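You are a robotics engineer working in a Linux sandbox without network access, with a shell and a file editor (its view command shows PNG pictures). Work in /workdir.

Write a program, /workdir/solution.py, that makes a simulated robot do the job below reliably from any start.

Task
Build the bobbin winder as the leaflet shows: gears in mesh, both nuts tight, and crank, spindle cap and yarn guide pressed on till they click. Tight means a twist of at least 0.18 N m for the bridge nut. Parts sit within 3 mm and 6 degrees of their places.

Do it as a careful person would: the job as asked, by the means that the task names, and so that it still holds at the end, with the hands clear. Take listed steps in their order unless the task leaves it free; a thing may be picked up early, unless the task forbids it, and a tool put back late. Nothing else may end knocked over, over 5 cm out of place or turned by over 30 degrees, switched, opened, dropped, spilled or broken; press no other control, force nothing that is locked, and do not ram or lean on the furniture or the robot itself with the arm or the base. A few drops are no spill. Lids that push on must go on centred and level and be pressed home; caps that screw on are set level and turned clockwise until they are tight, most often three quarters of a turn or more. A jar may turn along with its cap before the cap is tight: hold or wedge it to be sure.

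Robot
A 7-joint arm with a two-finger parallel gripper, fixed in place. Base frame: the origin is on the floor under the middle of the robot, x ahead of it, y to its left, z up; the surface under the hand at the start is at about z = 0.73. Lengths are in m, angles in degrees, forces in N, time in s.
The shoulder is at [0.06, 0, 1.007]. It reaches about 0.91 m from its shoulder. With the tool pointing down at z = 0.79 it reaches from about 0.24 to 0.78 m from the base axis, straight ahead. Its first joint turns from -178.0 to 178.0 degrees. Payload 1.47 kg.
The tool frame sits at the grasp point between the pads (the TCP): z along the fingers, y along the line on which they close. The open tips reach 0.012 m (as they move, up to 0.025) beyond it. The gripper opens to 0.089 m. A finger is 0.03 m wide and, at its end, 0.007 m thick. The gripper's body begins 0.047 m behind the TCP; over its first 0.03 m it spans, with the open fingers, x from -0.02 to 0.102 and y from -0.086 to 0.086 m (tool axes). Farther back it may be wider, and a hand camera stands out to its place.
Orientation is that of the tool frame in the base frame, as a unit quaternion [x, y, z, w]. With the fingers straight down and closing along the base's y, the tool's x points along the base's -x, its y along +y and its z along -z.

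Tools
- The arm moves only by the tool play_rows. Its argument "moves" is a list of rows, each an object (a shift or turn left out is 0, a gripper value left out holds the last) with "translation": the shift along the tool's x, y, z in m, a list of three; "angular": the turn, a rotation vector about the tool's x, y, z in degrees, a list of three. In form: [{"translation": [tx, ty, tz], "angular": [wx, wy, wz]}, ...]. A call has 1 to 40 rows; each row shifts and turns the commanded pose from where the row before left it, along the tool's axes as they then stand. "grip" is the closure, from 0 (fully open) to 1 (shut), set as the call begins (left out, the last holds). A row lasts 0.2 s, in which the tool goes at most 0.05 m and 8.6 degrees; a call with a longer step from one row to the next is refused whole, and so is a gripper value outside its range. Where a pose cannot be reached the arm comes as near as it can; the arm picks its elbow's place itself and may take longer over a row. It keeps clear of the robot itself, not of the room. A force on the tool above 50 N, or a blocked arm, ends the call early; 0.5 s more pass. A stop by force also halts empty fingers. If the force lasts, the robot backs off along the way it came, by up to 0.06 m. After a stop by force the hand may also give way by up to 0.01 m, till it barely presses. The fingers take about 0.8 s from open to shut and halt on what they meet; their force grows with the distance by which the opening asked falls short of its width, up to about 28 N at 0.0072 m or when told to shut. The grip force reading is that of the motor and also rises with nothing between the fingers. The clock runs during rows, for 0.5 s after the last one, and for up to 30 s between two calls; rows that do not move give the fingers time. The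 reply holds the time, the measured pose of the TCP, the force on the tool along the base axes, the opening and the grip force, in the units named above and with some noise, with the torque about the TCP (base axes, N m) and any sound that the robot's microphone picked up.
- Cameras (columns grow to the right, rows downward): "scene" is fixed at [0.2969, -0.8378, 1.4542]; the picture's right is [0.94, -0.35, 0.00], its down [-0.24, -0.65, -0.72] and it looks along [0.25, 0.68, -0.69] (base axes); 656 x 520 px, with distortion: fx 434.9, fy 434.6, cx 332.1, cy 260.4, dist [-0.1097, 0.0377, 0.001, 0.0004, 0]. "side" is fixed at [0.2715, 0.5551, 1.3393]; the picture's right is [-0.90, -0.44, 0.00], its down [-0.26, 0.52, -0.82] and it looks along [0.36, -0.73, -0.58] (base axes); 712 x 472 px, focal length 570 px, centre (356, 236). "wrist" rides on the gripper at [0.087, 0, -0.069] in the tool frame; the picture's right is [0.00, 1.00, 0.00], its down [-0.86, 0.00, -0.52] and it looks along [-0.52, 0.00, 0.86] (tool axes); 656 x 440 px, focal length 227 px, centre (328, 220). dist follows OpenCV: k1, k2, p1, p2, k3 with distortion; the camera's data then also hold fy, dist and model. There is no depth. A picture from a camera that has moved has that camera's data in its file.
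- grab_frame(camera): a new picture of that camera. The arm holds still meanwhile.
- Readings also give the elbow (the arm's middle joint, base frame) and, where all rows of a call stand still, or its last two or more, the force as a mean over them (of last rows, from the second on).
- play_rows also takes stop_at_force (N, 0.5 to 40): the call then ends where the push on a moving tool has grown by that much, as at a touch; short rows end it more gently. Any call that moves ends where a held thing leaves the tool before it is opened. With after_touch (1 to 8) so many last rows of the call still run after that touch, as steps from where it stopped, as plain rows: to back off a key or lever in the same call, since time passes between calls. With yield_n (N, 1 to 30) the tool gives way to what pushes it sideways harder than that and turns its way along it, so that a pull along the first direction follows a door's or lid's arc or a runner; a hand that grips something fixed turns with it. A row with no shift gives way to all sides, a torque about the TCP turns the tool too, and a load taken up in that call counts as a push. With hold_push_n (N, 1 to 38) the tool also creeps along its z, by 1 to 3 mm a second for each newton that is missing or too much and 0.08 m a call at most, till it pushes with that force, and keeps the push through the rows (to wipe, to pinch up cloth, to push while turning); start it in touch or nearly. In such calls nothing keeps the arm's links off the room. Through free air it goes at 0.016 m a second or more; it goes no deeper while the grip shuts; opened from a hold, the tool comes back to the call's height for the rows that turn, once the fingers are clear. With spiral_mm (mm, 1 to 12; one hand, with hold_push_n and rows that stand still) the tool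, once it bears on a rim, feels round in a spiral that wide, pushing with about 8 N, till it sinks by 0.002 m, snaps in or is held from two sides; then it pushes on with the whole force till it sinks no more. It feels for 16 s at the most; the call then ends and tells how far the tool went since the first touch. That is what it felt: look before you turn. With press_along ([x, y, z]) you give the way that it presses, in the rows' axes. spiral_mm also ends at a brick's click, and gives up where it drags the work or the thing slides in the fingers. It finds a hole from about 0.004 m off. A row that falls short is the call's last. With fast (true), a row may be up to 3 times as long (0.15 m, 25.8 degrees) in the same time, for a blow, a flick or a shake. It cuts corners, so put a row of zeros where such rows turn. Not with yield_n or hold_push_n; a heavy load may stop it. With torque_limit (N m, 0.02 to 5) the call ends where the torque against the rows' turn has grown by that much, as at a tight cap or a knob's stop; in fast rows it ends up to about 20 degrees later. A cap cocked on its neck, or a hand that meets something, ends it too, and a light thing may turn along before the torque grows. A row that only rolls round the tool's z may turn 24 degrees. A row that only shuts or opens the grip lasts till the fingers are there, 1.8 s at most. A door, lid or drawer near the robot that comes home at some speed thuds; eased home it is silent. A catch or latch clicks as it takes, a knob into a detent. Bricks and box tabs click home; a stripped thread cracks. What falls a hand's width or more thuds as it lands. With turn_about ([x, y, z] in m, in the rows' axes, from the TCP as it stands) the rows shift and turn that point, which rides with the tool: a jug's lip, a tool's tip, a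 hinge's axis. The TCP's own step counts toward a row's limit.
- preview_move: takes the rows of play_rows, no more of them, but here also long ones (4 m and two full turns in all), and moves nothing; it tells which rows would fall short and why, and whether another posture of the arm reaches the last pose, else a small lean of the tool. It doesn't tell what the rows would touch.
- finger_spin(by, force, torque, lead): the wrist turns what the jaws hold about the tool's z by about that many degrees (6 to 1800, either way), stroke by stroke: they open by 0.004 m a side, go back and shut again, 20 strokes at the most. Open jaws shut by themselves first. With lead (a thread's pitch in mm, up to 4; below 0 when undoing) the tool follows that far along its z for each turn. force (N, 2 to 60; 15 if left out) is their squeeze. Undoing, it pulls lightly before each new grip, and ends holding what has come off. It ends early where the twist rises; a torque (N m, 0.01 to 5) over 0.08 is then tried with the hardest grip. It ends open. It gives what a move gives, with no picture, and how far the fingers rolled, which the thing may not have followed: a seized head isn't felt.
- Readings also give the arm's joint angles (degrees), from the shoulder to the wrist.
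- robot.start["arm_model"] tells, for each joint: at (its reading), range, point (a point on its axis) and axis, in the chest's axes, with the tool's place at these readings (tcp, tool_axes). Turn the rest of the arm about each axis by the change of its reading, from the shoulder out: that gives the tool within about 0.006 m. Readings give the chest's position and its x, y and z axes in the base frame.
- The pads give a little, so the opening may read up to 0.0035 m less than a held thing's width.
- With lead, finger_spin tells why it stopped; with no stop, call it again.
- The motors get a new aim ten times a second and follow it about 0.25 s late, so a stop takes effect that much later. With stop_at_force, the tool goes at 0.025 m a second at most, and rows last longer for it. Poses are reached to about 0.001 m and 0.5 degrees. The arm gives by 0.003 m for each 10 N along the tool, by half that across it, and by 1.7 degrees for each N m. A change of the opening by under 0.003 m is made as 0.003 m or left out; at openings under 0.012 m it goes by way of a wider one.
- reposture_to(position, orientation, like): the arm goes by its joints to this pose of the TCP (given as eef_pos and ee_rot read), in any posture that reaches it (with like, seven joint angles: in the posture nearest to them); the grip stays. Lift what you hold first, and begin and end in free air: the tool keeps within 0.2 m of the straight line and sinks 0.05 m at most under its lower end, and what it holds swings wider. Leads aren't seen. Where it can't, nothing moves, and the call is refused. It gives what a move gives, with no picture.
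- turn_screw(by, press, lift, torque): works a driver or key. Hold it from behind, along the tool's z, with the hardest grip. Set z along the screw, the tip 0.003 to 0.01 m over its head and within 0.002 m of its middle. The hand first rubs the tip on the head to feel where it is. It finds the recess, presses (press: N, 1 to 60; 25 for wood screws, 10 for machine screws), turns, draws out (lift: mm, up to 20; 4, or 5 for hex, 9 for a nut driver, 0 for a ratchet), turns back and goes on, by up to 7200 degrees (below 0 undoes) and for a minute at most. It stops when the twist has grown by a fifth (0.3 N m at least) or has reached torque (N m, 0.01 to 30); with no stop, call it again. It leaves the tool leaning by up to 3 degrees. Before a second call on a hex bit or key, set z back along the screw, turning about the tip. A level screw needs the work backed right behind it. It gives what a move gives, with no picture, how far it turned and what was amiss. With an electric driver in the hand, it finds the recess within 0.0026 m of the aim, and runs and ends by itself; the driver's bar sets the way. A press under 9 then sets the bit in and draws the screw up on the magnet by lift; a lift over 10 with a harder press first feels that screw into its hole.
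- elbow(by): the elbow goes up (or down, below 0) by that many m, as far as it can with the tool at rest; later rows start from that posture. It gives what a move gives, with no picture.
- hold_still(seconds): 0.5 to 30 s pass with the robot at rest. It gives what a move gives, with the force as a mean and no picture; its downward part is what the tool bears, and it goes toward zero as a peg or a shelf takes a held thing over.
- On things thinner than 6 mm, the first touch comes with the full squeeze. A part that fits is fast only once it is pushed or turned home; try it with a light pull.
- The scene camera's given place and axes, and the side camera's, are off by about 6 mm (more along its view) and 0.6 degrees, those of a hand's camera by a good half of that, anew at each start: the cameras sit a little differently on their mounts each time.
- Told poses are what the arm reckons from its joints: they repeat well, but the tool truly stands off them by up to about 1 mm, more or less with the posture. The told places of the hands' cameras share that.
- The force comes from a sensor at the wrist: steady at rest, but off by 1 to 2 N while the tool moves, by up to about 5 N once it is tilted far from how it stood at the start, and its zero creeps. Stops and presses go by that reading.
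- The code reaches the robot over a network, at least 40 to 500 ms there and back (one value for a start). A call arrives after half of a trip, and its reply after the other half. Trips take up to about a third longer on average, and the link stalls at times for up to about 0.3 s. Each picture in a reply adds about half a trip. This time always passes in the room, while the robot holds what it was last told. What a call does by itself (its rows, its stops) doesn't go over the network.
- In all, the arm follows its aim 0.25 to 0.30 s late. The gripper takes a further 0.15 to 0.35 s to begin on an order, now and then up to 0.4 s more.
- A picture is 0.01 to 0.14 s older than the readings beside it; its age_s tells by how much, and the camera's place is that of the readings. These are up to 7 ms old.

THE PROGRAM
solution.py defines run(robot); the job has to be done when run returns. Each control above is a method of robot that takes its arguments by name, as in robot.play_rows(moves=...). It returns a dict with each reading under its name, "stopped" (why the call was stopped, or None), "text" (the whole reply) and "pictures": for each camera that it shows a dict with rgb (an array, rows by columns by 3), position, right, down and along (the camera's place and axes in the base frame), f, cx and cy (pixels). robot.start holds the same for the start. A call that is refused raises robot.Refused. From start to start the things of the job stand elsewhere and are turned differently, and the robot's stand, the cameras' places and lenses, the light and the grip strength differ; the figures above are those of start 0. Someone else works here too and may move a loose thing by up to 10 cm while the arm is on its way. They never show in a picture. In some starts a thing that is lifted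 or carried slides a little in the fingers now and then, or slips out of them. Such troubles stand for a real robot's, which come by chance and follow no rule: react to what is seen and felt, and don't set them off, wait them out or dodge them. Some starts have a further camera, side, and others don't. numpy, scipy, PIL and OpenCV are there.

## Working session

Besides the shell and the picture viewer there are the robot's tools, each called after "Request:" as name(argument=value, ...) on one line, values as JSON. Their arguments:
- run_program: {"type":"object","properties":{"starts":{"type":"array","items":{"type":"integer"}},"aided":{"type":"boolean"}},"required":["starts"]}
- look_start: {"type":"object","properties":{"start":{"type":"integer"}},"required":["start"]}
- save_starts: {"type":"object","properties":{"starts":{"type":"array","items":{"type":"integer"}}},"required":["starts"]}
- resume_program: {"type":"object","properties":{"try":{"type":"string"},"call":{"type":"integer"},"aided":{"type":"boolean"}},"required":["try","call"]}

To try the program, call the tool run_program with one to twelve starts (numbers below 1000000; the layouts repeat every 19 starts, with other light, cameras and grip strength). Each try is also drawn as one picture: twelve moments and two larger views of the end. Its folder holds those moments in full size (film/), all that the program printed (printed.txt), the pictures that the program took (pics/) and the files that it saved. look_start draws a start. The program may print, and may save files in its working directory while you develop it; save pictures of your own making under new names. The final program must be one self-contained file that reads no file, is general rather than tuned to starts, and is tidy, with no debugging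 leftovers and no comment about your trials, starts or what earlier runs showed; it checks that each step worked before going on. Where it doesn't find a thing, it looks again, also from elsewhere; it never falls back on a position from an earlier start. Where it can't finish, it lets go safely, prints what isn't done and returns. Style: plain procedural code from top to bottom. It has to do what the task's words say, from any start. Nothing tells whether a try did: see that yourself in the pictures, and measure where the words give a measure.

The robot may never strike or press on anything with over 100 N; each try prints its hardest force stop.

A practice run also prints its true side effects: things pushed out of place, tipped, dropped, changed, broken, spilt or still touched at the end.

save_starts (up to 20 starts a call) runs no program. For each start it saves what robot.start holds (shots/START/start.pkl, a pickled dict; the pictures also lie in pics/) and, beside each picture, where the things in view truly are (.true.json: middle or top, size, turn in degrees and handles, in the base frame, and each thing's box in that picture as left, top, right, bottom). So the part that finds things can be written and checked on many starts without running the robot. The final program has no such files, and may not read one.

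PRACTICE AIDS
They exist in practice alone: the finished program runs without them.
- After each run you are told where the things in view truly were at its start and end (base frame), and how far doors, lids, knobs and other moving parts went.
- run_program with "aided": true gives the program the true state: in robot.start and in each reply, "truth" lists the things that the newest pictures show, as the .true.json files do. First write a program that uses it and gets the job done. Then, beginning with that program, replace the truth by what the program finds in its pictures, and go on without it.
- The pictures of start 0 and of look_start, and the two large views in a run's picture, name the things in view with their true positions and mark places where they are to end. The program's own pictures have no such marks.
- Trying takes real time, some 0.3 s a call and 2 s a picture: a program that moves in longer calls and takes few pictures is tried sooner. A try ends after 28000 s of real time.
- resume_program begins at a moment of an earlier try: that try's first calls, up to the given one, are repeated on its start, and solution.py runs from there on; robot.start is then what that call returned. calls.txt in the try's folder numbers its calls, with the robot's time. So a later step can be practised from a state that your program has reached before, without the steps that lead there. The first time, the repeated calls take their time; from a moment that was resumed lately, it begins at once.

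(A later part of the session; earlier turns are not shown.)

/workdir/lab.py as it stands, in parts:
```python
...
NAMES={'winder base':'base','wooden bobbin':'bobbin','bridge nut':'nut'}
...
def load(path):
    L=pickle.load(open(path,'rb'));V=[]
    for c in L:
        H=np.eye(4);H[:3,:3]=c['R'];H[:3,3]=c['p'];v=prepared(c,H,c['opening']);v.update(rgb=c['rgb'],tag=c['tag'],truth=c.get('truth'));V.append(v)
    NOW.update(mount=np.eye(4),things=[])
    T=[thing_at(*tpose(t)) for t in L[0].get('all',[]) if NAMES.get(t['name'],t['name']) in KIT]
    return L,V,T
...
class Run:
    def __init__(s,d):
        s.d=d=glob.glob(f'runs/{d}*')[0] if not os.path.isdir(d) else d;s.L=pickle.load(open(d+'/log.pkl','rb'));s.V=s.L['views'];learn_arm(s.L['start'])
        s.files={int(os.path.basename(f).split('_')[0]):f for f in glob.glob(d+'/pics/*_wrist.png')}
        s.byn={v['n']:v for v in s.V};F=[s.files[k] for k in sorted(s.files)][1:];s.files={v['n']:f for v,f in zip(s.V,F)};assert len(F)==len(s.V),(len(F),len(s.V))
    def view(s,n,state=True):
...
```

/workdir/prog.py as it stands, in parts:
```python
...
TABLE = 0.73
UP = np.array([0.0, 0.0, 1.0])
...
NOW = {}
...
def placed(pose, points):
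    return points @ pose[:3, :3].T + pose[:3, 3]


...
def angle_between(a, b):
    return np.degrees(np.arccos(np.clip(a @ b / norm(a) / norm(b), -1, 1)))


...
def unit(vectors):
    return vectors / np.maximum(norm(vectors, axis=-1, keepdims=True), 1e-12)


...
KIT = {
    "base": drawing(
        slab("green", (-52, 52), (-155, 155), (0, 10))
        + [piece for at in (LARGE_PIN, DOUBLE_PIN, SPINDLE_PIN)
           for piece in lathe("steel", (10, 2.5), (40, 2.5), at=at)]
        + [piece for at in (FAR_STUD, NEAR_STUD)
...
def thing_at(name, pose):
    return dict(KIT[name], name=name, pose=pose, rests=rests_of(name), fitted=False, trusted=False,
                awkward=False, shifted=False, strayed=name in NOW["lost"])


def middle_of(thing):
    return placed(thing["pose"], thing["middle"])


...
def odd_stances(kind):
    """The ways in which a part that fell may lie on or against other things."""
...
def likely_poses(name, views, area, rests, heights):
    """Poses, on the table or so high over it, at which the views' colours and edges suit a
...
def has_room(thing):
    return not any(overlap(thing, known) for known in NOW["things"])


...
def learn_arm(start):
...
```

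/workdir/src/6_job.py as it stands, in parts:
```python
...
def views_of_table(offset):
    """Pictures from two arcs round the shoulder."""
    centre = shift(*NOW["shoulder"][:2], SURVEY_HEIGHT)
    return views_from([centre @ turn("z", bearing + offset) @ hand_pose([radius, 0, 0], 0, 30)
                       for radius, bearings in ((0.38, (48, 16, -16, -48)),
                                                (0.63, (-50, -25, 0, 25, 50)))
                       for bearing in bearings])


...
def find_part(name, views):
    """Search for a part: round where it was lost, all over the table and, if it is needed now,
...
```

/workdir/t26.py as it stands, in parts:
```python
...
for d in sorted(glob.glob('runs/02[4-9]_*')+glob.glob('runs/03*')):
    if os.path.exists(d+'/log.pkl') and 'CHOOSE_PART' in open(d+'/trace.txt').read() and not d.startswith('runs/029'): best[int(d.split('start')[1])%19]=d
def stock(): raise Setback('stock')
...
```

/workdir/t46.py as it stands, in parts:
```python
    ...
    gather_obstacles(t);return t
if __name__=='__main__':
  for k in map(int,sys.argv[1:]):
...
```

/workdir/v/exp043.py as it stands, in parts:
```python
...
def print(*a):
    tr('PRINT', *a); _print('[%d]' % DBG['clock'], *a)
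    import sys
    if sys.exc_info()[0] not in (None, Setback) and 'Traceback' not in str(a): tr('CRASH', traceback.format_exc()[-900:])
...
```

```bash
cd /workdir && cat > t48.py <<'E'
# regression of find_part on recorded lost-part searches: python t48.py k n [filter]
import lab,re
from lab import *
class Run2(Run):
    def __init__(s,d):
        s.d=d;s.L=pickle.load(open(d+'/log.pkl','rb'));s.V=s.L['views'];learn_arm(s.L['start'])
        F={int(os.path.basename(f).split('_')[0]):f for f in glob.glob(d+'/pics/*_wrist.png')}
        s.byn={v['n']:v for v in s.V};F=[F[k] for k in sorted(F)][1:];s.files={v['n']:f for v,f in zip(s.V,F)}
def events():
    for d in sorted(glob.glob('runs/04[3-9]_*')+glob.glob('runs/05*_*')):
        if not os.path.exists(d+'/log.pkl') or not os.path.exists(d+'/trace.txt'): continue
        a=None
        for l in open(d+'/trace.txt'):
            if 'TAKE_STOCK [' in l: a=int(l.split()[0])
            m=re.match(r"\s*(\d+)\s+\S+\s+FOUND ([a-z ]+?) (\(|None)",l)
            if m: yield d,a,int(m[1]),m[2],l
def setup(d,a,b,name):
    R=Run2(d);ns=[n for n in R.byn if a<n<=b]
    if any(n not in R.files for n in ns): return None
    views=[R.view(n) for n in ns];NOW['held']=None
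    last=[v['hand'][:3,3] for v in views[-4:] if v['hand'][2,3]<TABLE+.22]
    p=np.mean(last,0);p[:2]+=unit((p-NOW['shoulder'])[:2])*.03
    NOW['lost']={name:p};NOW['needed']=name;NOW['dropped']={name:p} if isinstance(DROPPED,dict) else {name}
    T={tuple(t['centre']):t for v in R.V if a<v['n']<=b+30 and v['n']<=b for t in v['truth'] if NAMES.get(t['name'],t['name'])==name}
    known=[middle_of(t) for t in NOW['things'] if t['name']==name]
    T=[t for c,t in T.items() if all(norm(np.array(c)-k)>.012 for k in known)]
    return views,T
DROPPED={} if '"dropped": {}' in open('src/6_job.py').read() else set()
def rel(p): return (placed(inv(NOW['base']['pose']), np.array(p)) * 1e3).round()
if __name__=='__main__':
  k,n=int(sys.argv[1]),int(sys.argv[2])
  for i,(d,a,b,name,l) in enumerate(events()):
    if i%n!=k or (len(sys.argv)>3 and str(i) not in sys.argv[3].split(',')): continue
    r=setup(d,a,b,name)
    if r is None: continue
    views,T=r;t0=time.time();f=find_part(name,views)
    t=T and (min(T,key=lambda t:norm(middle_of(f)-t['centre'])) if f else T[-1])
    err=norm(middle_of(f)-t['centre'])*1e3 if f and t else -1
    print(i,d[5:],b,name.replace(' ','_'),'ERR %.0f'%err,f and ('%.2f'%f['rating'],f['awkward'],rel(middle_of(f)),round(angle_between(f['pose'][:3,2],UP))),'TRUE',t and (rel(t['centre']),t['tilt']),'%.0fs'%(time.time()-t0),flush=True)
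E
export OMP_NUM_THREADS=1 OPENBLAS_NUM_THREADS=1; (timeout 560 python t48.py 0 2 > /tmp/a0.txt 2>&1 & timeout 560 python t48.py 1 2 > /tmp/a1.txt 2>&1; wait); cat /tmp/a0.txt /tmp/a1.txt | sort -n | cut -c1-170; python -c "
import t48; print(len(list(t48.events())))"
```

```text
0 043_start114 403 drive_collar ERR 2 ('0.83', True, array([-40., -15.,  21.]), 152) TRUE (array([-38., -16.,  22.]), 28) 9s
1 043_start114 457 drive_collar ERR 2 ('0.88', True, array([-49., -18.,  15.]), 179) TRUE (array([-47., -20.,  16.]), 0) 9s
2 043_start114 513 drive_collar ERR 1 ('0.73', False, array([-187., -116.,   15.]), 90) TRUE (array([-186., -117.,   15.]), 90) 1s
3 043_start114 642 spindle_cap ERR 4 ('0.73', True, array([  27., -135.,   31.]), 8) TRUE (array([  28., -136.,   35.]), 0) 7s
4 043_start114 701 spindle_cap ERR 1 ('0.76', False, array([-170., -145.,    9.]), 0) TRUE (array([-170., -146.,    9.]), 0) 1s
5 043_start114 795 tension_disc ERR 2 ('0.71', False, array([-107., -101.,    4.]), 0) TRUE (array([-106., -102.,    5.]), 180) 0s
6 043_start114 879 yarn_guide ERR 2 ('0.59', True, array([  -4., -112.,   38.]), 39) TRUE (array([  -2., -113.,   37.]), 40) 12s
7 043_start114 930 yarn_guide ERR 31 ('0.62', True, array([ -31., -124.,   31.]), 27) TRUE (array([  -2., -113.,   37.]), 40) 12s
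8 043_start114 972 yarn_guide ERR 22 ('0.64', True, array([ -23., -120.,   40.]), 165) TRUE (array([  -2., -113.,   37.]), 40) 12s
9 043_start114 1013 yarn_guide ERR 34 ('0.66', True, array([ -34., -125.,   33.]), 34) TRUE (array([  -2., -113.,   37.]), 40) 12s
10 043_start114 1054 yarn_guide ERR 2 ('0.61', True, array([  -4., -112.,   38.]), 39) TRUE (array([  -2., -113.,   37.]), 40) 12s
11 043_start114 1095 yarn_guide ERR 31 ('0.70', True, array([ -31., -124.,   32.]), 28) TRUE (array([  -2., -113.,   37.]), 40) 12s
12 043_start114 1136 yarn_guide ERR 2 ('0.62', True, array([  -4., -112.,   38.]), 39) TRUE (array([  -2., -113.,   37.]), 40) 12s
13 043_start114 1178 yarn_guide ERR 32 ('0.62', True, array([ -32., -124.,   30.]), 27) TRUE (array([  -2., -113.,   37.]), 40) 12s
14 043_start118 136 large_gear ERR 1 ('0.65', False, array([-226.,  283.,   38.]), 0) TRUE (array([-226.,  283.,   38.]), 0) 1s
15 043_start118 183 large_gear ERR 1 ('0.64', False, array([-256.,  235.,   38.]), 0) TRUE (array([-256.,  236.,   38.]), 0) 1s
16 043_start118 458 drive_collar ERR 0 ('0.77', True, array([ 41., -87.,  25.]), 90) TRUE (array([ 41., -87.,  25.]), 90) 8s
17 043_start118 516 drive_collar ERR 1 ('0.76', False, array([-137., -246.,   15.]), 90) TRUE (array([-136., -246.,   15.]), 90) 1s
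18 043_start118 676 spindle_cap ERR 0 ('0.71', False, array([-114.,  -27.,    9.]), 0) TRUE (array([-114.,  -27.,    9.]), 0) 1s
19 043_start118 768 tension_disc ERR 1 ('0.85', False, array([-167., -241.,    4.]), 0) TRUE (array([-167., -241.,    4.]), 0) 0s
20 043_start118 832 tension_disc ERR 1 ('0.87', False, array([-156., -200.,    4.]), 0) TRUE (array([-156., -199.,    4.]), 0) 0s
21 043_start118 933 yarn_guide ERR 1 ('0.67', True, array([   4., -143.,   19.]), 90) TRUE (array([   4., -143.,   18.]), 88) 11s
22 043_start118 992 yarn_guide ERR 1 ('0.71', False, array([-208., -174.,    8.]), 89) TRUE (array([-207., -174.,    8.]), 89) 1s
23 043_start120 249 nut ERR 1 ('0.85', False, array([101.,  63.,   6.]), 0) TRUE (array([101.,  62.,   6.]), 0) 1s
24 043_start120 351 nut ERR 1 ('0.84', True, array([-10.,  -8.,  63.]), 7) TRUE (array([-9., -8., 64.]), 0) 9s
25 043_start120 409 nut ERR 1 ('0.87', False, array([-153.,  201.,    6.]), 0) TRUE (array([-152.,  201.,    6.]), 0) 1s
26 043_start120 508 crank ERR 0 ('0.58', False, array([-149., -264.,   11.]), 90) TRUE (array([-149., -264.,   11.]), 90) 15s
27 043_start120 621 drive_collar ERR 826 ('0.41', False, array([-94., 651.,  15.]), 90) TRUE (array([-218.,  303., -724.]), 180) 3s
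28 043_start120 662 drive_collar ERR -1 None TRUE (array([-218.,  303., -724.]), 180) 2s
29 043_start120 693 drive_collar ERR -1 None TRUE (array([-218.,  303., -724.]), 180) 3s
30 043_start120 725 drive_collar ERR -1 None TRUE (array([-218.,  303., -724.]), 180) 2s
31 043_start120 757 drive_collar ERR -1 None TRUE (array([-218.,  303., -724.]), 180) 2s
32 043_start120 790 drive_collar ERR -1 None TRUE (array([-218.,  303., -724.]), 180) 3s
33 043_start120 822 drive_collar ERR -1 None TRUE (array([-218.,  303., -724.]), 180) 2s
34 043_start120 854 drive_collar ERR -1 None TRUE (array([-218.,  303., -724.]), 180) 2s
35 043_start120 887 drive_collar ERR -1 None TRUE (array([-218.,  303., -724.]), 180) 3s
36 043_start122 90 double_gear ERR 1 ('0.69', False, array([-206.,  111.,   18.]), 0) TRUE (array([-206.,  111.,   18.]), 0) 2s
37 043_start122 251 spacer ERR 1 ('0.77', False, array([-50., 208.,   9.]), 90) TRUE (array([-49., 208.,   9.]), 90) 1s
38 043_start122 373 nut ERR 4 ('0.54', False, array([-130.,  365.,   13.]), 90) TRUE (array([-131.,  362.,   13.]), 90) 9s
39 043_start122 471 nut ERR 1 ('0.78', False, array([185.,  -7.,   6.]), 0) TRUE (array([184.,  -7.,   6.]), 0) 9s
40 043_start122 642 drive_collar ERR 0 ('0.84', True, array([ -22., -166.,   11.]), 156) TRUE (array([ -22., -166.,   11.]), 25) 8s
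41 043_start122 750 bobbin ERR 1 ('0.64', False, array([-104.,    6.,   20.]), 90) TRUE (array([-104.,    6.,   20.]), 90) 2s
42 043_start122 1050 tension_weight ERR 1 ('0.65', False, array([-240., -425.,   12.]), 90) TRUE (array([-240., -424.,   12.]), 90) 3s
43 043_start125 87 double_gear ERR 1 ('0.69', False, array([-239.,   81.,   18.]), 0) TRUE (array([-238.,   81.,   18.]), 0) 2s
44 043_start125 322 nut ERR 1 ('0.61', False, array([74., 79., 13.]), 90) TRUE (array([74., 80., 13.]), 90) 1s
45 043_start125 405 nut ERR 1 ('0.62', False, array([-167.,  200.,   13.]), 90) TRUE (array([-168.,  200.,   13.]), 90) 1s
46 043_start125 461 nut ERR 0 ('0.85', False, array([-42., 171.,   6.]), 0) TRUE (array([-42., 171.,   6.]), 0) 1s
47 043_start125 521 nut ERR 4 ('0.82', True, array([-44., -79.,  12.]), 7) TRUE (array([-45., -78.,  16.]), 180) 9s
48 043_start125 576 nut ERR 6 ('0.67', False, array([-59., -72.,   6.]), 0) TRUE (array([-60., -72.,  12.]), 145) 10s
49 043_start125 644 nut ERR -1 ('0.79', False, array([-113., -326.,    6.]), 0) TRUE [] 1s
50 043_start125 869 drive_collar ERR 1 ('0.80', False, array([168., 109.,   6.]), 0) TRUE (array([167., 108.,   6.]), 0) 1s
51 043_start125 1019 tension_disc ERR 1 ('0.80', False, array([  95., -100.,    4.]), 0) TRUE (array([  95., -100.,    5.]), 180) 0s
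52 043_start125 1099 yarn_guide ERR 1 ('0.82', True, array([-30., -94.,  44.]), 0) TRUE (array([-30., -94.,  43.]), 0) 13s
53 043_start125 1155 yarn_guide ERR 1 ('0.65', False, array([ -99., -271.,    8.]), 89) TRUE (array([ -98., -271.,    8.]), 89) 1s
54 043_start125 1252 tension_weight ERR 0 ('0.59', False, array([65., 22., 12.]), 90) TRUE (array([65., 22., 12.]), 90) 10s
55 043_start125 1305 tension_weight ERR 1 ('0.61', False, array([74., 21., 12.]), 90) TRUE (array([73., 22., 12.]), 90) 1s
56 043_start125 1364 tension_weight ERR 0 ('0.50', False, array([-157.,  197.,   12.]), 90) TRUE (array([-157.,  197.,   12.]), 90) 6s
57 043_start125 1419 tension_weight ERR 1 ('0.62', False, array([-154.,  198.,    9.]), 180) TRUE (array([-155.,  199.,    9.]), 180) 1s
58 043_start125 1476 tension_weight ERR 1 ('0.65', False, array([-223.,  163.,    9.]), 180) TRUE (array([-223.,  163.,    9.]), 0) 1s
59 043_start125 1529 tension_weight ERR 0 ('0.59', False, array([-224.,  165.,    9.]), 180) TRUE (array([-224.,  165.,    9.]), 0) 6s
60 043_start159 242 nut ERR 1 ('0.91', True, array([ 38., 130.,  15.]), 6) TRUE (array([ 38., 129.,  16.]), 0) 8s
61 043_start159 299 nut ERR 0 ('0.85', False, array([-154.,  212.,    6.]), 0) TRUE (array([-154.,  212.,    6.]), 0) 1s
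62 043_start159 382 nut ERR 1 ('0.89', True, array([   5., -140.,   15.]), 3) TRUE (array([   5., -139.,   16.]), 0) 8s
63 043_start159 438 nut ERR 0 ('0.84', False, array([ -96., -371.,    6.]), 0) TRUE (array([ -96., -370.,    6.]), 0) 1s
64 043_start159 491 nut ERR 1 ('0.80', False, array([-131., -434.,    6.]), 0) TRUE (array([-130., -434.,    6.]), 0) 1s
65 043_start159 647 drive_collar ERR 2 ('0.90', True, array([ 33., -97.,  14.]), 178) TRUE (array([ 33., -97.,  16.]), 0) 7s
66 043_start159 701 drive_collar ERR 1 ('0.83', True, array([ 61., -93.,  11.]), 27) TRUE (array([ 60., -93.,  12.]), 27) 9s
67 043_start159 752 drive_collar ERR 1 ('0.84', True, array([ 60., -93.,  11.]), 23) TRUE (array([ 60., -93.,  12.]), 27) 8s
68 043_start159 817 drive_collar ERR 0 ('0.84', False, array([ 72., -94.,   6.]), 0) TRUE (array([ 71., -94.,   6.]), 0) 1s
69 043_start159 924 spindle_cap ERR 1 ('0.82', False, array([-88., -52.,   9.]), 180) TRUE (array([-87., -52.,   9.]), 180) 1s
70 043_start159 988 spindle_cap ERR 1 ('0.77', False, array([-156.,  219.,    9.]), 0) TRUE (array([-157.,  219.,    9.]), 0) 1s
71 043_start159 1086 tension_disc ERR 1 ('0.80', False, array([-145.,  -89.,    4.]), 0) TRUE (array([-145.,  -88.,    4.]), 0) 0s
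72 043_start159 1166 yarn_guide ERR 0 ('0.74', False, array([-119., -160.,    8.]), 89) TRUE (array([-119., -161.,    8.]), 89) 1s
73 043_start159 1289 tension_weight ERR 1 ('0.73', True, array([  39., -110.,   20.]), 4) TRUE (array([  39., -110.,   19.]), 0) 9s
74 043_start159 1348 tension_weight ERR 1 ('0.70', False, array([  -8., -271.,    9.]), 0) TRUE (array([  -9., -270.,    9.]), 0) 1s
75 043_start160 255 nut ERR 1 ('0.87', True, array([38., 74., 37.]), 9) TRUE (array([38., 75., 38.]), 1) 9s
76 043_start160 314 nut ERR 1 ('0.84', False, array([-155.,  262.,    6.]), 0) TRUE (array([-155.,  262.,    6.]), 0) 1s
77 043_start160 397 nut ERR 0 ('0.79', False, array([   8., -206.,    6.]), 0) TRUE (array([   8., -206.,    6.]), 0) 1s
78 043_start160 553 drive_collar ERR 1 ('0.84', False, array([-88., -91.,   6.]), 0) TRUE (array([-87., -91.,   6.]), 180) 1s
79 043_start160 679 spindle_cap ERR 2 ('0.69', True, array([ -11., -105.,   23.]), 93) TRUE (array([ -10., -105.,   21.]), 90) 9s
80 043_start160 735 spindle_cap ERR 1 ('0.69', True, array([ -14., -104.,   22.]), 94) TRUE (array([ -14., -104.,   21.]), 90) 9s
81 043_start160 793 spindle_cap ERR 2 ('0.71', True, array([ -16., -102.,   23.]), 94) TRUE (array([ -16., -102.,   21.]), 90) 9s
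82 043_start160 850 spindle_cap ERR 1 ('0.72', True, array([ -12., -109.,   20.]), 93) TRUE (array([ -12., -109.,   21.]), 90) 8s
83 043_start160 905 spindle_cap ERR 0 ('0.86', True, array([   0., -102.,   20.]), 164) TRUE (array([  -0., -102.,   20.]), 160) 9s
84 043_start160 960 spindle_cap ERR 1 ('0.80', True, array([  -2., -101.,   20.]), 159) TRUE (array([  -1., -102.,   20.]), 161) 9s
85 043_start160 1014 spindle_cap ERR 1 ('0.85', True, array([  -1., -102.,   19.]), 159) TRUE (array([  -0., -102.,   20.]), 159) 9s
86 043_start160 1068 spindle_cap ERR 0 ('0.85', True, array([  -1., -102.,   20.]), 163) TRUE (array([  -0., -102.,   20.]), 161) 9s
87 044_start115 332 drive_collar ERR 1 ('0.87', False, array([  48., -277.,    6.]), 0) TRUE (array([  47., -278.,    6.]), 0) 1s
88 044_start115 395 drive_collar ERR 2 ('0.75', True, array([ -49., -103.,   23.]), 90) TRUE (array([ -49., -103.,   25.]), 90) 8s
89 044_start115 452 drive_collar ERR 0 ('0.76', False, array([-147., -125.,   15.]), 90) TRUE (array([-148., -124.,   15.]), 90) 1s
90 044_start115 625 tension_disc ERR 139 ('0.54', True, array([-25.,  10.,  29.]), 46) TRUE (array([   0., -126.,   14.]), 0) 5s
91 044_start115 688 tension_disc ERR 1 ('0.84', True, array([   1., -125.,   13.]), 2) TRUE (array([   0., -126.,   14.]), 0) 8s
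92 044_start115 754 tension_disc ERR 6 ('0.84', False, array([  -4., -166.,    4.]), 0) TRUE (array([  -5., -167.,   10.]), 23) 7s
93 044_start115 855 yarn_guide ERR 2 ('0.73', False, array([ 175., -111.,    8.]), 89) TRUE (array([ 173., -112.,    8.]), 89) 11s
94 044_start115 987 tension_weight ERR 2 ('0.61', True, array([   3., -139.,   20.]), 90) TRUE (array([   3., -139.,   22.]), 90) 9s
95 044_start115 1052 tension_weight ERR 2 ('0.64', True, array([  10., -142.,   20.]), 96) TRUE (array([  10., -143.,   22.]), 90) 9s
96 044_start115 1117 tension_weight ERR 1 ('0.77', False, array([  -8., -199.,    9.]), 0) TRUE (array([  -8., -199.,    9.]), 180) 1s
97 044_start116 234 nut ERR 0 ('0.79', False, array([201., 230.,   6.]), 0) TRUE (array([201., 229.,   6.]), 0) 9s
98 044_start116 335 nut ERR 3 ('0.59', True, array([  17., -117.,   21.]), 77) TRUE (array([  16., -115.,   22.]), 59) 6s
99 044_start116 393 nut ERR 0 ('0.87', False, array([-173., -328.,    6.]), 0) TRUE (array([-172., -328.,    6.]), 0) 1s
100 044_start116 562 drive_collar ERR 1 ('0.81', False, array([-173.,  -18.,    6.]), 0) TRUE (array([-173.,  -18.,    6.]), 180) 1s
101 044_start116 716 tension_disc ERR 2 ('0.90', True, array([  24., -135.,   29.]), 4) TRUE (array([  24., -136.,   30.]), 0) 7s
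102 044_start116 773 tension_disc ERR 1 ('0.87', False, array([ -55., -361.,    4.]), 0) TRUE (array([ -55., -362.,    4.]), 0) 0s
103 044_start116 908 tension_weight ERR 1 ('0.58', False, array([159.,  36.,  12.]), 90) TRUE (array([159.,  35.,  12.]), 90) 9s
104 044_start121 151 large_gear ERR 1 ('0.69', False, array([-198.,  260.,   38.]), 0) TRUE (array([-197.,  260.,   38.]), 0) 2s
105 044_start121 241 large_gear ERR 1 ('0.70', False, array([-176.,  412.,   38.]), 0) TRUE (array([-176.,  412.,   38.]), 0) 2s
106 044_start121 346 spacer ERR 0 ('0.79', False, array([ 17., 282.,   9.]), 90) TRUE (array([ 17., 282.,   9.]), 90) 1s
107 044_start121 472 nut ERR 1 ('0.83', True, array([ 4., 93., 63.]), 9) TRUE (array([ 4., 94., 64.]), 0) 9s
108 044_start121 531 nut ERR 1 ('0.85', False, array([-154.,  212.,    6.]), 0) TRUE (array([-153.,  211.,    6.]), 0) 1s
109 044_start121 613 nut ERR 4 ('0.84', True, array([ -16., -152.,   12.]), 7) TRUE (array([ -16., -152.,   16.]), 180) 8s
110 044_start121 698 nut ERR 5 ('0.69', False, array([ -10., -168.,    6.]), 0) TRUE (array([ -10., -168.,   11.]), 155) 8s
111 044_start121 756 nut ERR 1 ('0.78', False, array([-115., -490.,    6.]), 0) TRUE (array([-116., -490.,    6.]), 180) 1s
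112 044_start121 905 crank ERR 0 ('0.73', False, array([-276., -446.,   20.]), 0) TRUE (array([-276., -446.,   20.]), 0) 1s
113 044_start121 1017 drive_collar ERR 0 ('0.84', False, array([-84., -20.,   6.]), 0) TRUE (array([-83., -20.,   6.]), 180) 1s
114 044_start121 1141 yarn_guide ERR 1 ('0.73', False, array([  31., -311.,    8.]), 89) TRUE (array([  30., -311.,    8.]), 89) 1s
115 044_start121 1141 spindle_cap ERR 3 ('0.67', False, array([  69., -289.,    9.]), 0) TRUE (array([  67., -289.,   11.]), 90) 1s
116 044_start121 1211 spindle_cap ERR 2 ('0.72', False, array([ -70., -435.,    9.]), 0) TRUE (array([ -71., -436.,   11.]), 90) 1s
117 044_start121 1368 spindle_cap ERR 3 ('0.59', False, array([191., 120.,   9.]), 0) TRUE (array([190., 120.,  11.]), 106) 3s
118 044_start121 1514 tension_disc ERR 4 ('0.90', True, array([-43., -93.,  11.]), 6) TRUE (array([-43., -93.,  15.]), 180) 6s
119 044_start121 1579 tension_disc ERR 5 ('0.87', True, array([-70., -97.,   0.]), 9) TRUE (array([-69., -96.,   5.]), 180) 7s
120 044_start121 1632 tension_disc ERR 4 ('0.87', True, array([-70., -97.,   1.]), 11) TRUE (array([-69., -96.,   5.]), 180) 8s
121 044_start121 1697 tension_disc ERR -1 ('0.80', False, array([-114., -101.,    4.]), 0) TRUE [] 0s
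122 044_start123 150 large_gear ERR 1 ('0.64', False, array([105., 307.,  38.]), 0) TRUE (array([105., 307.,  38.]), 0) 2s
123 044_start123 323 nut ERR 1 ('0.73', False, array([-102.,   58.,    6.]), 0) TRUE (array([-102.,   58.,    6.]), 180) 1s
124 044_start123 452 nut ERR 0 ('0.90', True, array([  27., -122.,   32.]), 2) TRUE (array([  27., -122.,   32.]), 0) 8s
125 044_start123 510 nut ERR 0 ('0.86', False, array([-175., -320.,    6.]), 0) TRUE (array([-175., -321.,    6.]), 0) 1s
126 044_start123 663 bobbin ERR 1 ('0.76', False, array([ 124., -117.,   20.]), 90) TRUE (array([ 123., -117.,   20.]), 90) 2s
127 044_start123 840 yarn_guide ERR 2 ('0.63', True, array([  10., -126.,   19.]), 94) TRUE (array([   9., -125.,   18.]), 89) 11s
128 044_start123 898 yarn_guide ERR 0 ('0.76', False, array([ -96., -270.,    8.]), 89) TRUE (array([ -96., -270.,    8.]), 89) 1s
129 044_start123 1012 tension_weight ERR 1 ('0.70', False, array([175.,  46.,   9.]), 180) TRUE (array([175.,  46.,   9.]), 180) 3s
130 044_start123 1075 tension_weight ERR 1 ('0.67', False, array([  -8., -245.,    9.]), 0) TRUE (array([  -9., -245.,    9.]), 180) 1s
131 044_start124 84 double_gear ERR 1 ('0.69', False, array([ 93., 438.,  18.]), 0) TRUE (array([ 92., 438.,  18.]), 0) 2s
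132 044_start124 298 nut ERR 0 ('0.56', False, array([ 62., 360.,  13.]), 90) TRUE (array([ 62., 360.,  13.]), 90) 9s
133 044_start124 388 nut ERR 3 ('0.61', True, array([-147.,  296.,   10.]), 88) TRUE (array([-147.,  297.,   13.]), 90) 6s
134 044_start124 446 nut ERR 1 ('0.83', False, array([-149.,  288.,    6.]), 0) TRUE (array([-149.,  288.,    6.]), 0) 1s
135 044_start124 507 nut ERR 2 ('0.90', True, array([  27., -127.,   30.]), 3) TRUE (array([  27., -127.,   32.]), 0) 8s
136 044_start124 565 nut ERR 1 ('0.87', False, array([-125., -230.,    6.]), 0) TRUE (array([-125., -230.,    6.]), 0) 1s
137 044_start124 683 crank ERR 3 ('0.63', True, array([ 84., -12.,   7.]), 159) TRUE (array([ 84., -12.,  10.]), 154) 21s
138 044_start124 747 crank ERR 0 ('0.60', False, array([117.,  -9.,  11.]), 90) TRUE (array([117.,  -8.,  11.]), 90) 20s
139 044_start124 879 drive_collar ERR 2 ('0.91', True, array([   2., -139.,   14.]), 178) TRUE (array([   2., -138.,   16.]), 0) 7s
140 044_start124 944 drive_collar ERR 0 ('0.86', False, array([  -1., -175.,    6.]), 0) TRUE (array([  -1., -175.,    6.]), 0) 1s
141 044_start124 1040 bobbin ERR 1 ('0.66', False, array([-90., -33.,  20.]), 90) TRUE (array([-90., -32.,  20.]), 90) 2s
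142 044_start124 1174 tension_disc ERR 138 ('0.42', True, array([ -33., -265.,    6.]), 89) TRUE (array([   0., -131.,   14.]), 0) 5s
143 044_start124 1239 tension_disc ERR 1 ('0.81', True, array([   0., -132.,   14.]), 0) TRUE (array([   0., -131.,   14.]), 0) 5s
144 044_start124 1304 tension_disc ERR -1 None TRUE (array([  -1., -131.,   14.]), 0) 5s
145 044_start124 1368 tension_disc ERR 0 ('0.80', True, array([  -1., -132.,   14.]), 4) TRUE (array([  -1., -131.,   14.]), 0) 7s
146 044_start124 1434 tension_disc ERR 3 ('0.87', True, array([  -8., -106.,   12.]), 4) TRUE (array([  -8., -106.,   14.]), 0) 6s
147 044_start124 1499 tension_disc ERR 2 ('0.89', True, array([  33., -103.,   12.]), 7) TRUE (array([  32., -102.,   14.]), 0) 6s
148 044_start124 1564 tension_disc ERR 1 ('0.86', True, array([  33., -103.,   13.]), 1) TRUE (array([  32., -102.,   14.]), 0) 8s
149 044_start124 1630 tension_disc ERR 6 ('0.84', False, array([ 61., -99.,   4.]), 0) TRUE (array([ 61., -99.,  10.]), 26) 7s
150 044_start124 1687 tension_disc ERR 1 ('0.85', False, array([ -71., -269.,    4.]), 0) TRUE (array([ -70., -270.,    4.]), 0) 0s
151 044_start124 1788 yarn_guide ERR 1 ('0.74', True, array([-39., -90.,  18.]), 92) TRUE (array([-38., -90.,  18.]), 90) 11s
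152 044_start124 1841 yarn_guide ERR 1 ('0.70', False, array([-207., -138.,    8.]), 89) TRUE (array([-207., -138.,    8.]), 89) 1s
153 044_start124 1979 tension_weight ERR -1 ('0.65', False, array([  59., -226.,    9.]), 0) TRUE [] 1s
154
```

```bash
cd /workdir && cat > t49.py <<'E'
from t48 import *
import lab
E=list(events())
for i in map(int,sys.argv[1].split(',')):
    d,a,b,name,l=E[i];views,T=setup(d,a,b,name);c=np.array(T[-1]['centre'])
    area=NOW['lost'][name][:2]+np.array([[-.15],[.15]])
    P=list(likely_poses(name,views,area,odd_stances(KIT[name]),np.arange(0,.075,.012)))
    th=[t for t in (thing_at(name,p) for p in P[:600]) if has_room(t)]
    print(i,name,'lost',rel(NOW['lost'][name]),'true',rel(c),len(P),len(th),'ranks near truth',[(k,round(angle_between(t['pose'][:3,2],UP))) for k,t in enumerate(th) if norm(middle_of(t)-c)<.009][:12])
    cl=[]
    for t in th[:50]:
        m=middle_of(t)
        for e in cl:
            if norm(e[0]-m)<.02: e[1]+=1;break
        else: cl.append([m,1])
    print('   ',[(rel(m).tolist(),n) for m,n in cl])
E
export OMP_NUM_THREADS=1 OPENBLAS_NUM_THREADS=1; python t49.py 90,142,144,91,143,7,8,9
```

```text
90 tension disc lost [  -3. -125.  210.] true [   0. -126.   14.] 454 261 ranks near truth [(0, 180), (1, 0), (2, 23), (3, 158), (4, 135), (5, 158), (6, 135), (7, 158), (8, 23), (9, 23), (10, 23), (11, 158)]
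    [([0.0, -125.0, 17.0], 45), ([-29.0, 13.0, 16.0], 5)]
142 tension disc lost [  -1. -128.  210.] true [   0. -131.   14.] 515 286 ranks near truth [(0, 0), (1, 158), (2, 180), (3, 68), (4, 23), (5, 158), (6, 23), (7, 23), (8, 112), (9, 158), (10, 158), (11, 112)]
    [([2.0, -131.0, 16.0], 44), ([-28.0, -260.0, 14.0], 3), ([2.0, -83.0, 52.0], 2), ([-34.0, 10.0, 16.0], 1)]
144 tension disc lost [  -1. -131.  210.] true [  -1. -131.   14.] 493 289 ranks near truth [(0, 158), (1, 158), (2, 180), (3, 0), (4, 158), (5, 23), (6, 23), (7, 23), (8, 68), (10, 135), (11, 68), (12, 23)]
    [([-1.0, -131.0, 22.0], 45), ([-151.0, -188.0, 16.0], 4), ([-34.0, 10.0, 16.0], 1)]
91 tension disc lost [-34.  12. 210.] true [   0. -126.   14.] 507 274 ranks near truth [(14, 158), (16, 158), (18, 23), (22, 90), (27, 23), (29, 158), (30, 158), (32, 23), (36, 135), (38, 68), (42, 112), (51, 180)]
    [([-28.0, 9.0, 28.0], 36), ([1.0, -123.0, 22.0], 13), ([5.0, 138.0, 52.0], 1)]
143 tension disc lost [ -35. -264.  210.] true [   0. -131.   14.] 246 156 ranks near truth [(0, 0), (1, 180), (2, 23), (3, 135), (4, 158), (5, 68), (6, 68), (7, 112), (8, 23), (9, 23), (10, 90), (11, 112)]
    [([1.0, -132.0, 16.0], 39), ([-152.0, -189.0, 22.0], 9), ([-161.0, -207.0, 17.0], 2)]
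7 yarn guide lost [  -6. -110.  210.] true [  -2. -113.   37.] 280 206 ranks near truth [(14, 45), (67, 45)]
    [([-33.0, -125.0, 37.0], 27), ([-18.0, -113.0, 44.0], 18), ([-39.0, -131.0, 56.0], 2), ([-27.0, -116.0, 63.0], 2), ([-8.0, -80.0, 57.0], 1)]
8 yarn guide lost [ -33. -122.  210.] true [  -2. -113.   37.] 316 242 ranks near truth [(13, 45), (85, 45)]
    [([-27.0, -119.0, 44.0], 34), ([-6.0, -114.0, 37.0], 1), ([-32.0, 10.0, 27.0], 15)]
9 yarn guide lost [  -6. -110.  210.] true [  -2. -113.   37.] 296 218 ranks near truth [(16, 45), (67, 45)]
    [([-33.0, -125.0, 37.0], 30), ([-15.0, -113.0, 44.0], 14), ([-39.0, -131.0, 56.0], 3), ([-24.0, -116.0, 63.0], 1), ([-29.0, 10.0, 32.0], 2)]
```

```bash
cd /workdir && awk '$1>=1205 && $1<=1330' runs/044_start121/trace.txt | grep -v "\. play\|\. repo" | cut -c1-170 | head -90
```

```text
1205 2079.1     LOOK -> (260, '') (1s)
1208 2082.3     LOOK -> (261, '') (1s)
1211 2086.3     LOOK -> (262, '') (1s)
1211 2086.3     SEARCH -> spindle cap 0.72 [ 0.4939 -0.3751  0.739 ] up 0 askew False (2s)
1211 2086.3     FOUND spindle cap ('0.72', False, array([ -70., -435.,    9.]), 0) TRUE [(array([ -71., -436.,   11.]), 90)]
1211 2086.3    TAKE_STOCK -> ([], [-4.1, -1.8, 0.9, 0.2, 0.2, -0.4]) (45s)
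1211 2086.3   CHOOSE_PART -> (array([ 0.4939, -0.3751,  0.739 ]), 'az -45 tilt 0', 0.036, False) (47s)
1215 2095.7   LOOK -> (263, '') (1s)
1215 2095.7   IS_THERE -> spindle cap True 0.55 err [ 0.4  2.3 -2. ] tilt 90 (0s)
1215 2095.7   IS_THERE -> yarn guide True 0.69 err [0.9 0.9 0.5] tilt 89 (0s)
1217 2097.7   LOOK -> (264, '') (1s)
1217 2097.7   IS_THERE -> spindle cap True 0.52 err [-0.  3. -2.] tilt 90 (0s)
1217 2097.7   IS_THERE -> yarn guide True 0.62 err [0.9 1.3 0.5] tilt 89 (0s)
1218 2099.1   PRINT Beginning again: the spindle cap rests otherwise than it seemed.
1218 2099.1   GET_CLEAR 
1220 2102.6   CHOOSE_PART -> (array([ 0.4935, -0.3755,  0.741 ]), 'az -123 tilt 45', 0.036, array([ 0.4866, -0.37  ])) (3s)
1223 2108.7   LOOK -> (265, '') (1s)
1223 2108.7   IS_THERE -> spindle cap True 0.68 err [ 1.9  2.5 -0. ] tilt 90 (0s)
1225 2110.6   LOOK -> (266, '') (1s)
1225 2110.6   IS_THERE -> spindle cap True 0.59 err [ 2.1  2.3 -0. ] tilt 90 (0s)
1226 2114.1   FEEL_WAY -> short -0.5 (2s)
1228 2117.8   FEEL_WAY -> short 0.4 (3s)
1228 2117.8   SET_DOWN 
1232 2128.5    FEEL_WAY -> short 12.7 (3s)
1232 2128.5    LET_GO 
1234 2131.9   CHOOSE_PART -> (array([ 0.4868, -0.3695,  0.739 ]), 'az -45 tilt 0', 0.036, False) (2s)
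1239 2138.4   LOOK -> (267, '') (1s)
1239 2138.4   IS_THERE -> spindle cap True 0.79 err [-1.8  1.5  0. ] tilt 180 (0s)
1239 2138.4   IS_THERE -> yarn guide True 0.70 err [1.  0.6 0.5] tilt 89 (0s)
1242 2141.6   LOOK -> (268, '') (1s)
1242 2141.6   IS_THERE -> spindle cap True 0.75 err [-2.1  2.   0. ] tilt 180 (0s)
1242 2141.6   IS_THERE -> yarn guide True 0.65 err [1.1 1.3 0.5] tilt 89 (0s)
1244 2144.2   PRINT Beginning again: the spindle cap rests otherwise than it seemed.
1244 2144.2   GET_CLEAR 
1246 2147.8   CHOOSE_PART -> (array([ 0.4866, -0.3698,  0.739 ]), 'az -44 tilt 55', 0.036, array([ 0.4776, -0.37  ])) (3s)
1250 2154.6   LOOK -> (269, '') (1s)
1250 2154.6   IS_THERE -> spindle cap True 0.86 err [-0.5  0.1  0. ] tilt 180 (0s)
1250 2154.6   IS_THERE -> yarn guide True 0.82 err [1.1 0.6 0.5] tilt 89 (0s)
1253 2157.8   LOOK -> (270, '') (1s)
1253 2157.8   IS_THERE -> spindle cap True 0.86 err [-0.5 -0.1  0. ] tilt 180 (0s)
1253 2157.8   IS_THERE -> yarn guide True 0.76 err [0.9 0.8 0.5] tilt 89 (0s)
1256 2163.8   FEEL_WAY -> short 0.1 (2s)
1258 2167.5   FEEL_WAY -> short -0.4 (3s)
1258 2167.5   SET_DOWN 
1262 2178.4    FEEL_WAY -> short 12.6 (5s)
1262 2178.4    LET_GO 
1264 2181.7   CHOOSE_PART -> (array([ 0.4777, -0.3612,  0.741 ]), 'az -90 tilt 45', 0.036, array([ 0.4866, -0.37  ])) (2s)
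1269 2189.4   LOOK -> (271, '') (1s)
1269 2189.4   IS_THERE -> spindle cap True 0.58 err [-0. -1. -0.] tilt 90 (0s)
1272 2192.6   LOOK -> (272, '') (1s)
1272 2192.6   IS_THERE -> spindle cap True 0.56 err [ 0.3 -0.1 -0. ] tilt 90 (0s)
1273 2194.0   PRINT Beginning again: the spindle cap rests otherwise than it seemed.
1273 2194.0   GET_CLEAR 
1276 2198.7   CHOOSE_PART -> (array([ 0.4752, -0.3617,  0.739 ]), 'az -45 tilt 0', 0.036, False) (2s)
1280 2205.2   LOOK -> (273, '') (1s)
1280 2205.2   IS_THERE -> spindle cap True 0.58 err [-0.3 -0.5 -2. ] tilt 90 (0s)
1280 2205.2   IS_THERE -> yarn guide True 0.70 err [1.  0.3 0.5] tilt 89 (0s)
1283 2208.5   LOOK -> (274, '') (1s)
1283 2208.5   IS_THERE -> spindle cap True 0.57 err [-1.9  0.5 -2. ] tilt 90 (0s)
1283 2208.5   IS_THERE -> yarn guide True 0.66 err [1.2 1.5 0.5] tilt 89 (0s)
1285 2211.1   PRINT Beginning again: the spindle cap rests otherwise than it seemed.
1285 2211.1   GET_CLEAR 
1287 2214.8   CHOOSE_PART -> (array([ 0.4749, -0.3645,  0.741 ]), 'az -94 tilt -34', 0.036, array([ 0.4669, -0.37  ])) (2s)
1290 2219.3   LOOK -> (275, '') (1s)
1290 2219.3   IS_THERE -> spindle cap True 0.76 err [ 0.4 -3.4 -0. ] tilt 90 (0s)
1290 2219.3   IS_THERE -> yarn guide True 0.59 err [0.9 1.4 0.5] tilt 89 (0s)
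1292 2221.2   LOOK -> (276, '') (1s)
1292 2221.2   IS_THERE -> spindle cap True 0.73 err [ 0.  -1.6 -0. ] tilt 90 (0s)
1292 2221.2   IS_THERE -> yarn guide True 0.60 err [1.2 3.3 0.5] tilt 89 (0s)
1294 2223.9   PRINT Beginning again: the spindle cap rests otherwise than it seemed.
1294 2223.9   GET_CLEAR 
1296 2227.9   CHOOSE_PART -> (array([ 0.4751, -0.361 ,  0.741 ]), 'az -92 tilt 44', 0.036, array([ 0.4669, -0.37  ])) (2s)
1299 2233.2   LOOK -> (277, '') (1s)
1299 2233.2   IS_THERE -> spindle cap True 0.57 err [-0.1 -1.1 -0. ] tilt 90 (0s)
1302 2236.4   LOOK -> (278, '') (1s)
1302 2236.4   IS_THERE -> spindle cap True 0.59 err [ 0.3  1.3 -0. ] tilt 90 (0s)
1305 2242.8   FEEL_WAY -> short 0.8 (3s)
1307 2246.7   FEEL_WAY -> short 0.9 (3s)
1307 2246.7   SET_DOWN 
1310 2255.7    FEEL_WAY -> short 11.8 (4s)
1310 2255.7    LET_GO 
1312 2258.9   CHOOSE_PART -> (array([ 0.4664, -0.3702,  0.739 ]), 'az -45 tilt 0', 0.036, False) (1s)
1317 2265.3   LOOK -> (279, '') (1s)
1317 2265.3   IS_THERE -> spindle cap True 0.69 err [ 0.2 -0.3  0. ] tilt 0 (0s)
1317 2265.3   IS_THERE -> yarn guide True 0.72 err [0.9 1.4 0.5] tilt 89 (0s)
1319 2267.3   LOOK -> (280, '') (1s)
1319 2267.3   IS_THERE -> spindle cap True 0.69 err [-0.2  0.3  0. ] tilt 0 (0s)
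1319 2267.3   IS_THERE -> yarn guide True 0.68 err [0.8 1.3 0.5] tilt 89 (0s)
1320 2270.6   FEEL_WAY -> short -0.1 (2s)
1322 2274.1   FEEL_WAY -> short 0.3 (3s)
```

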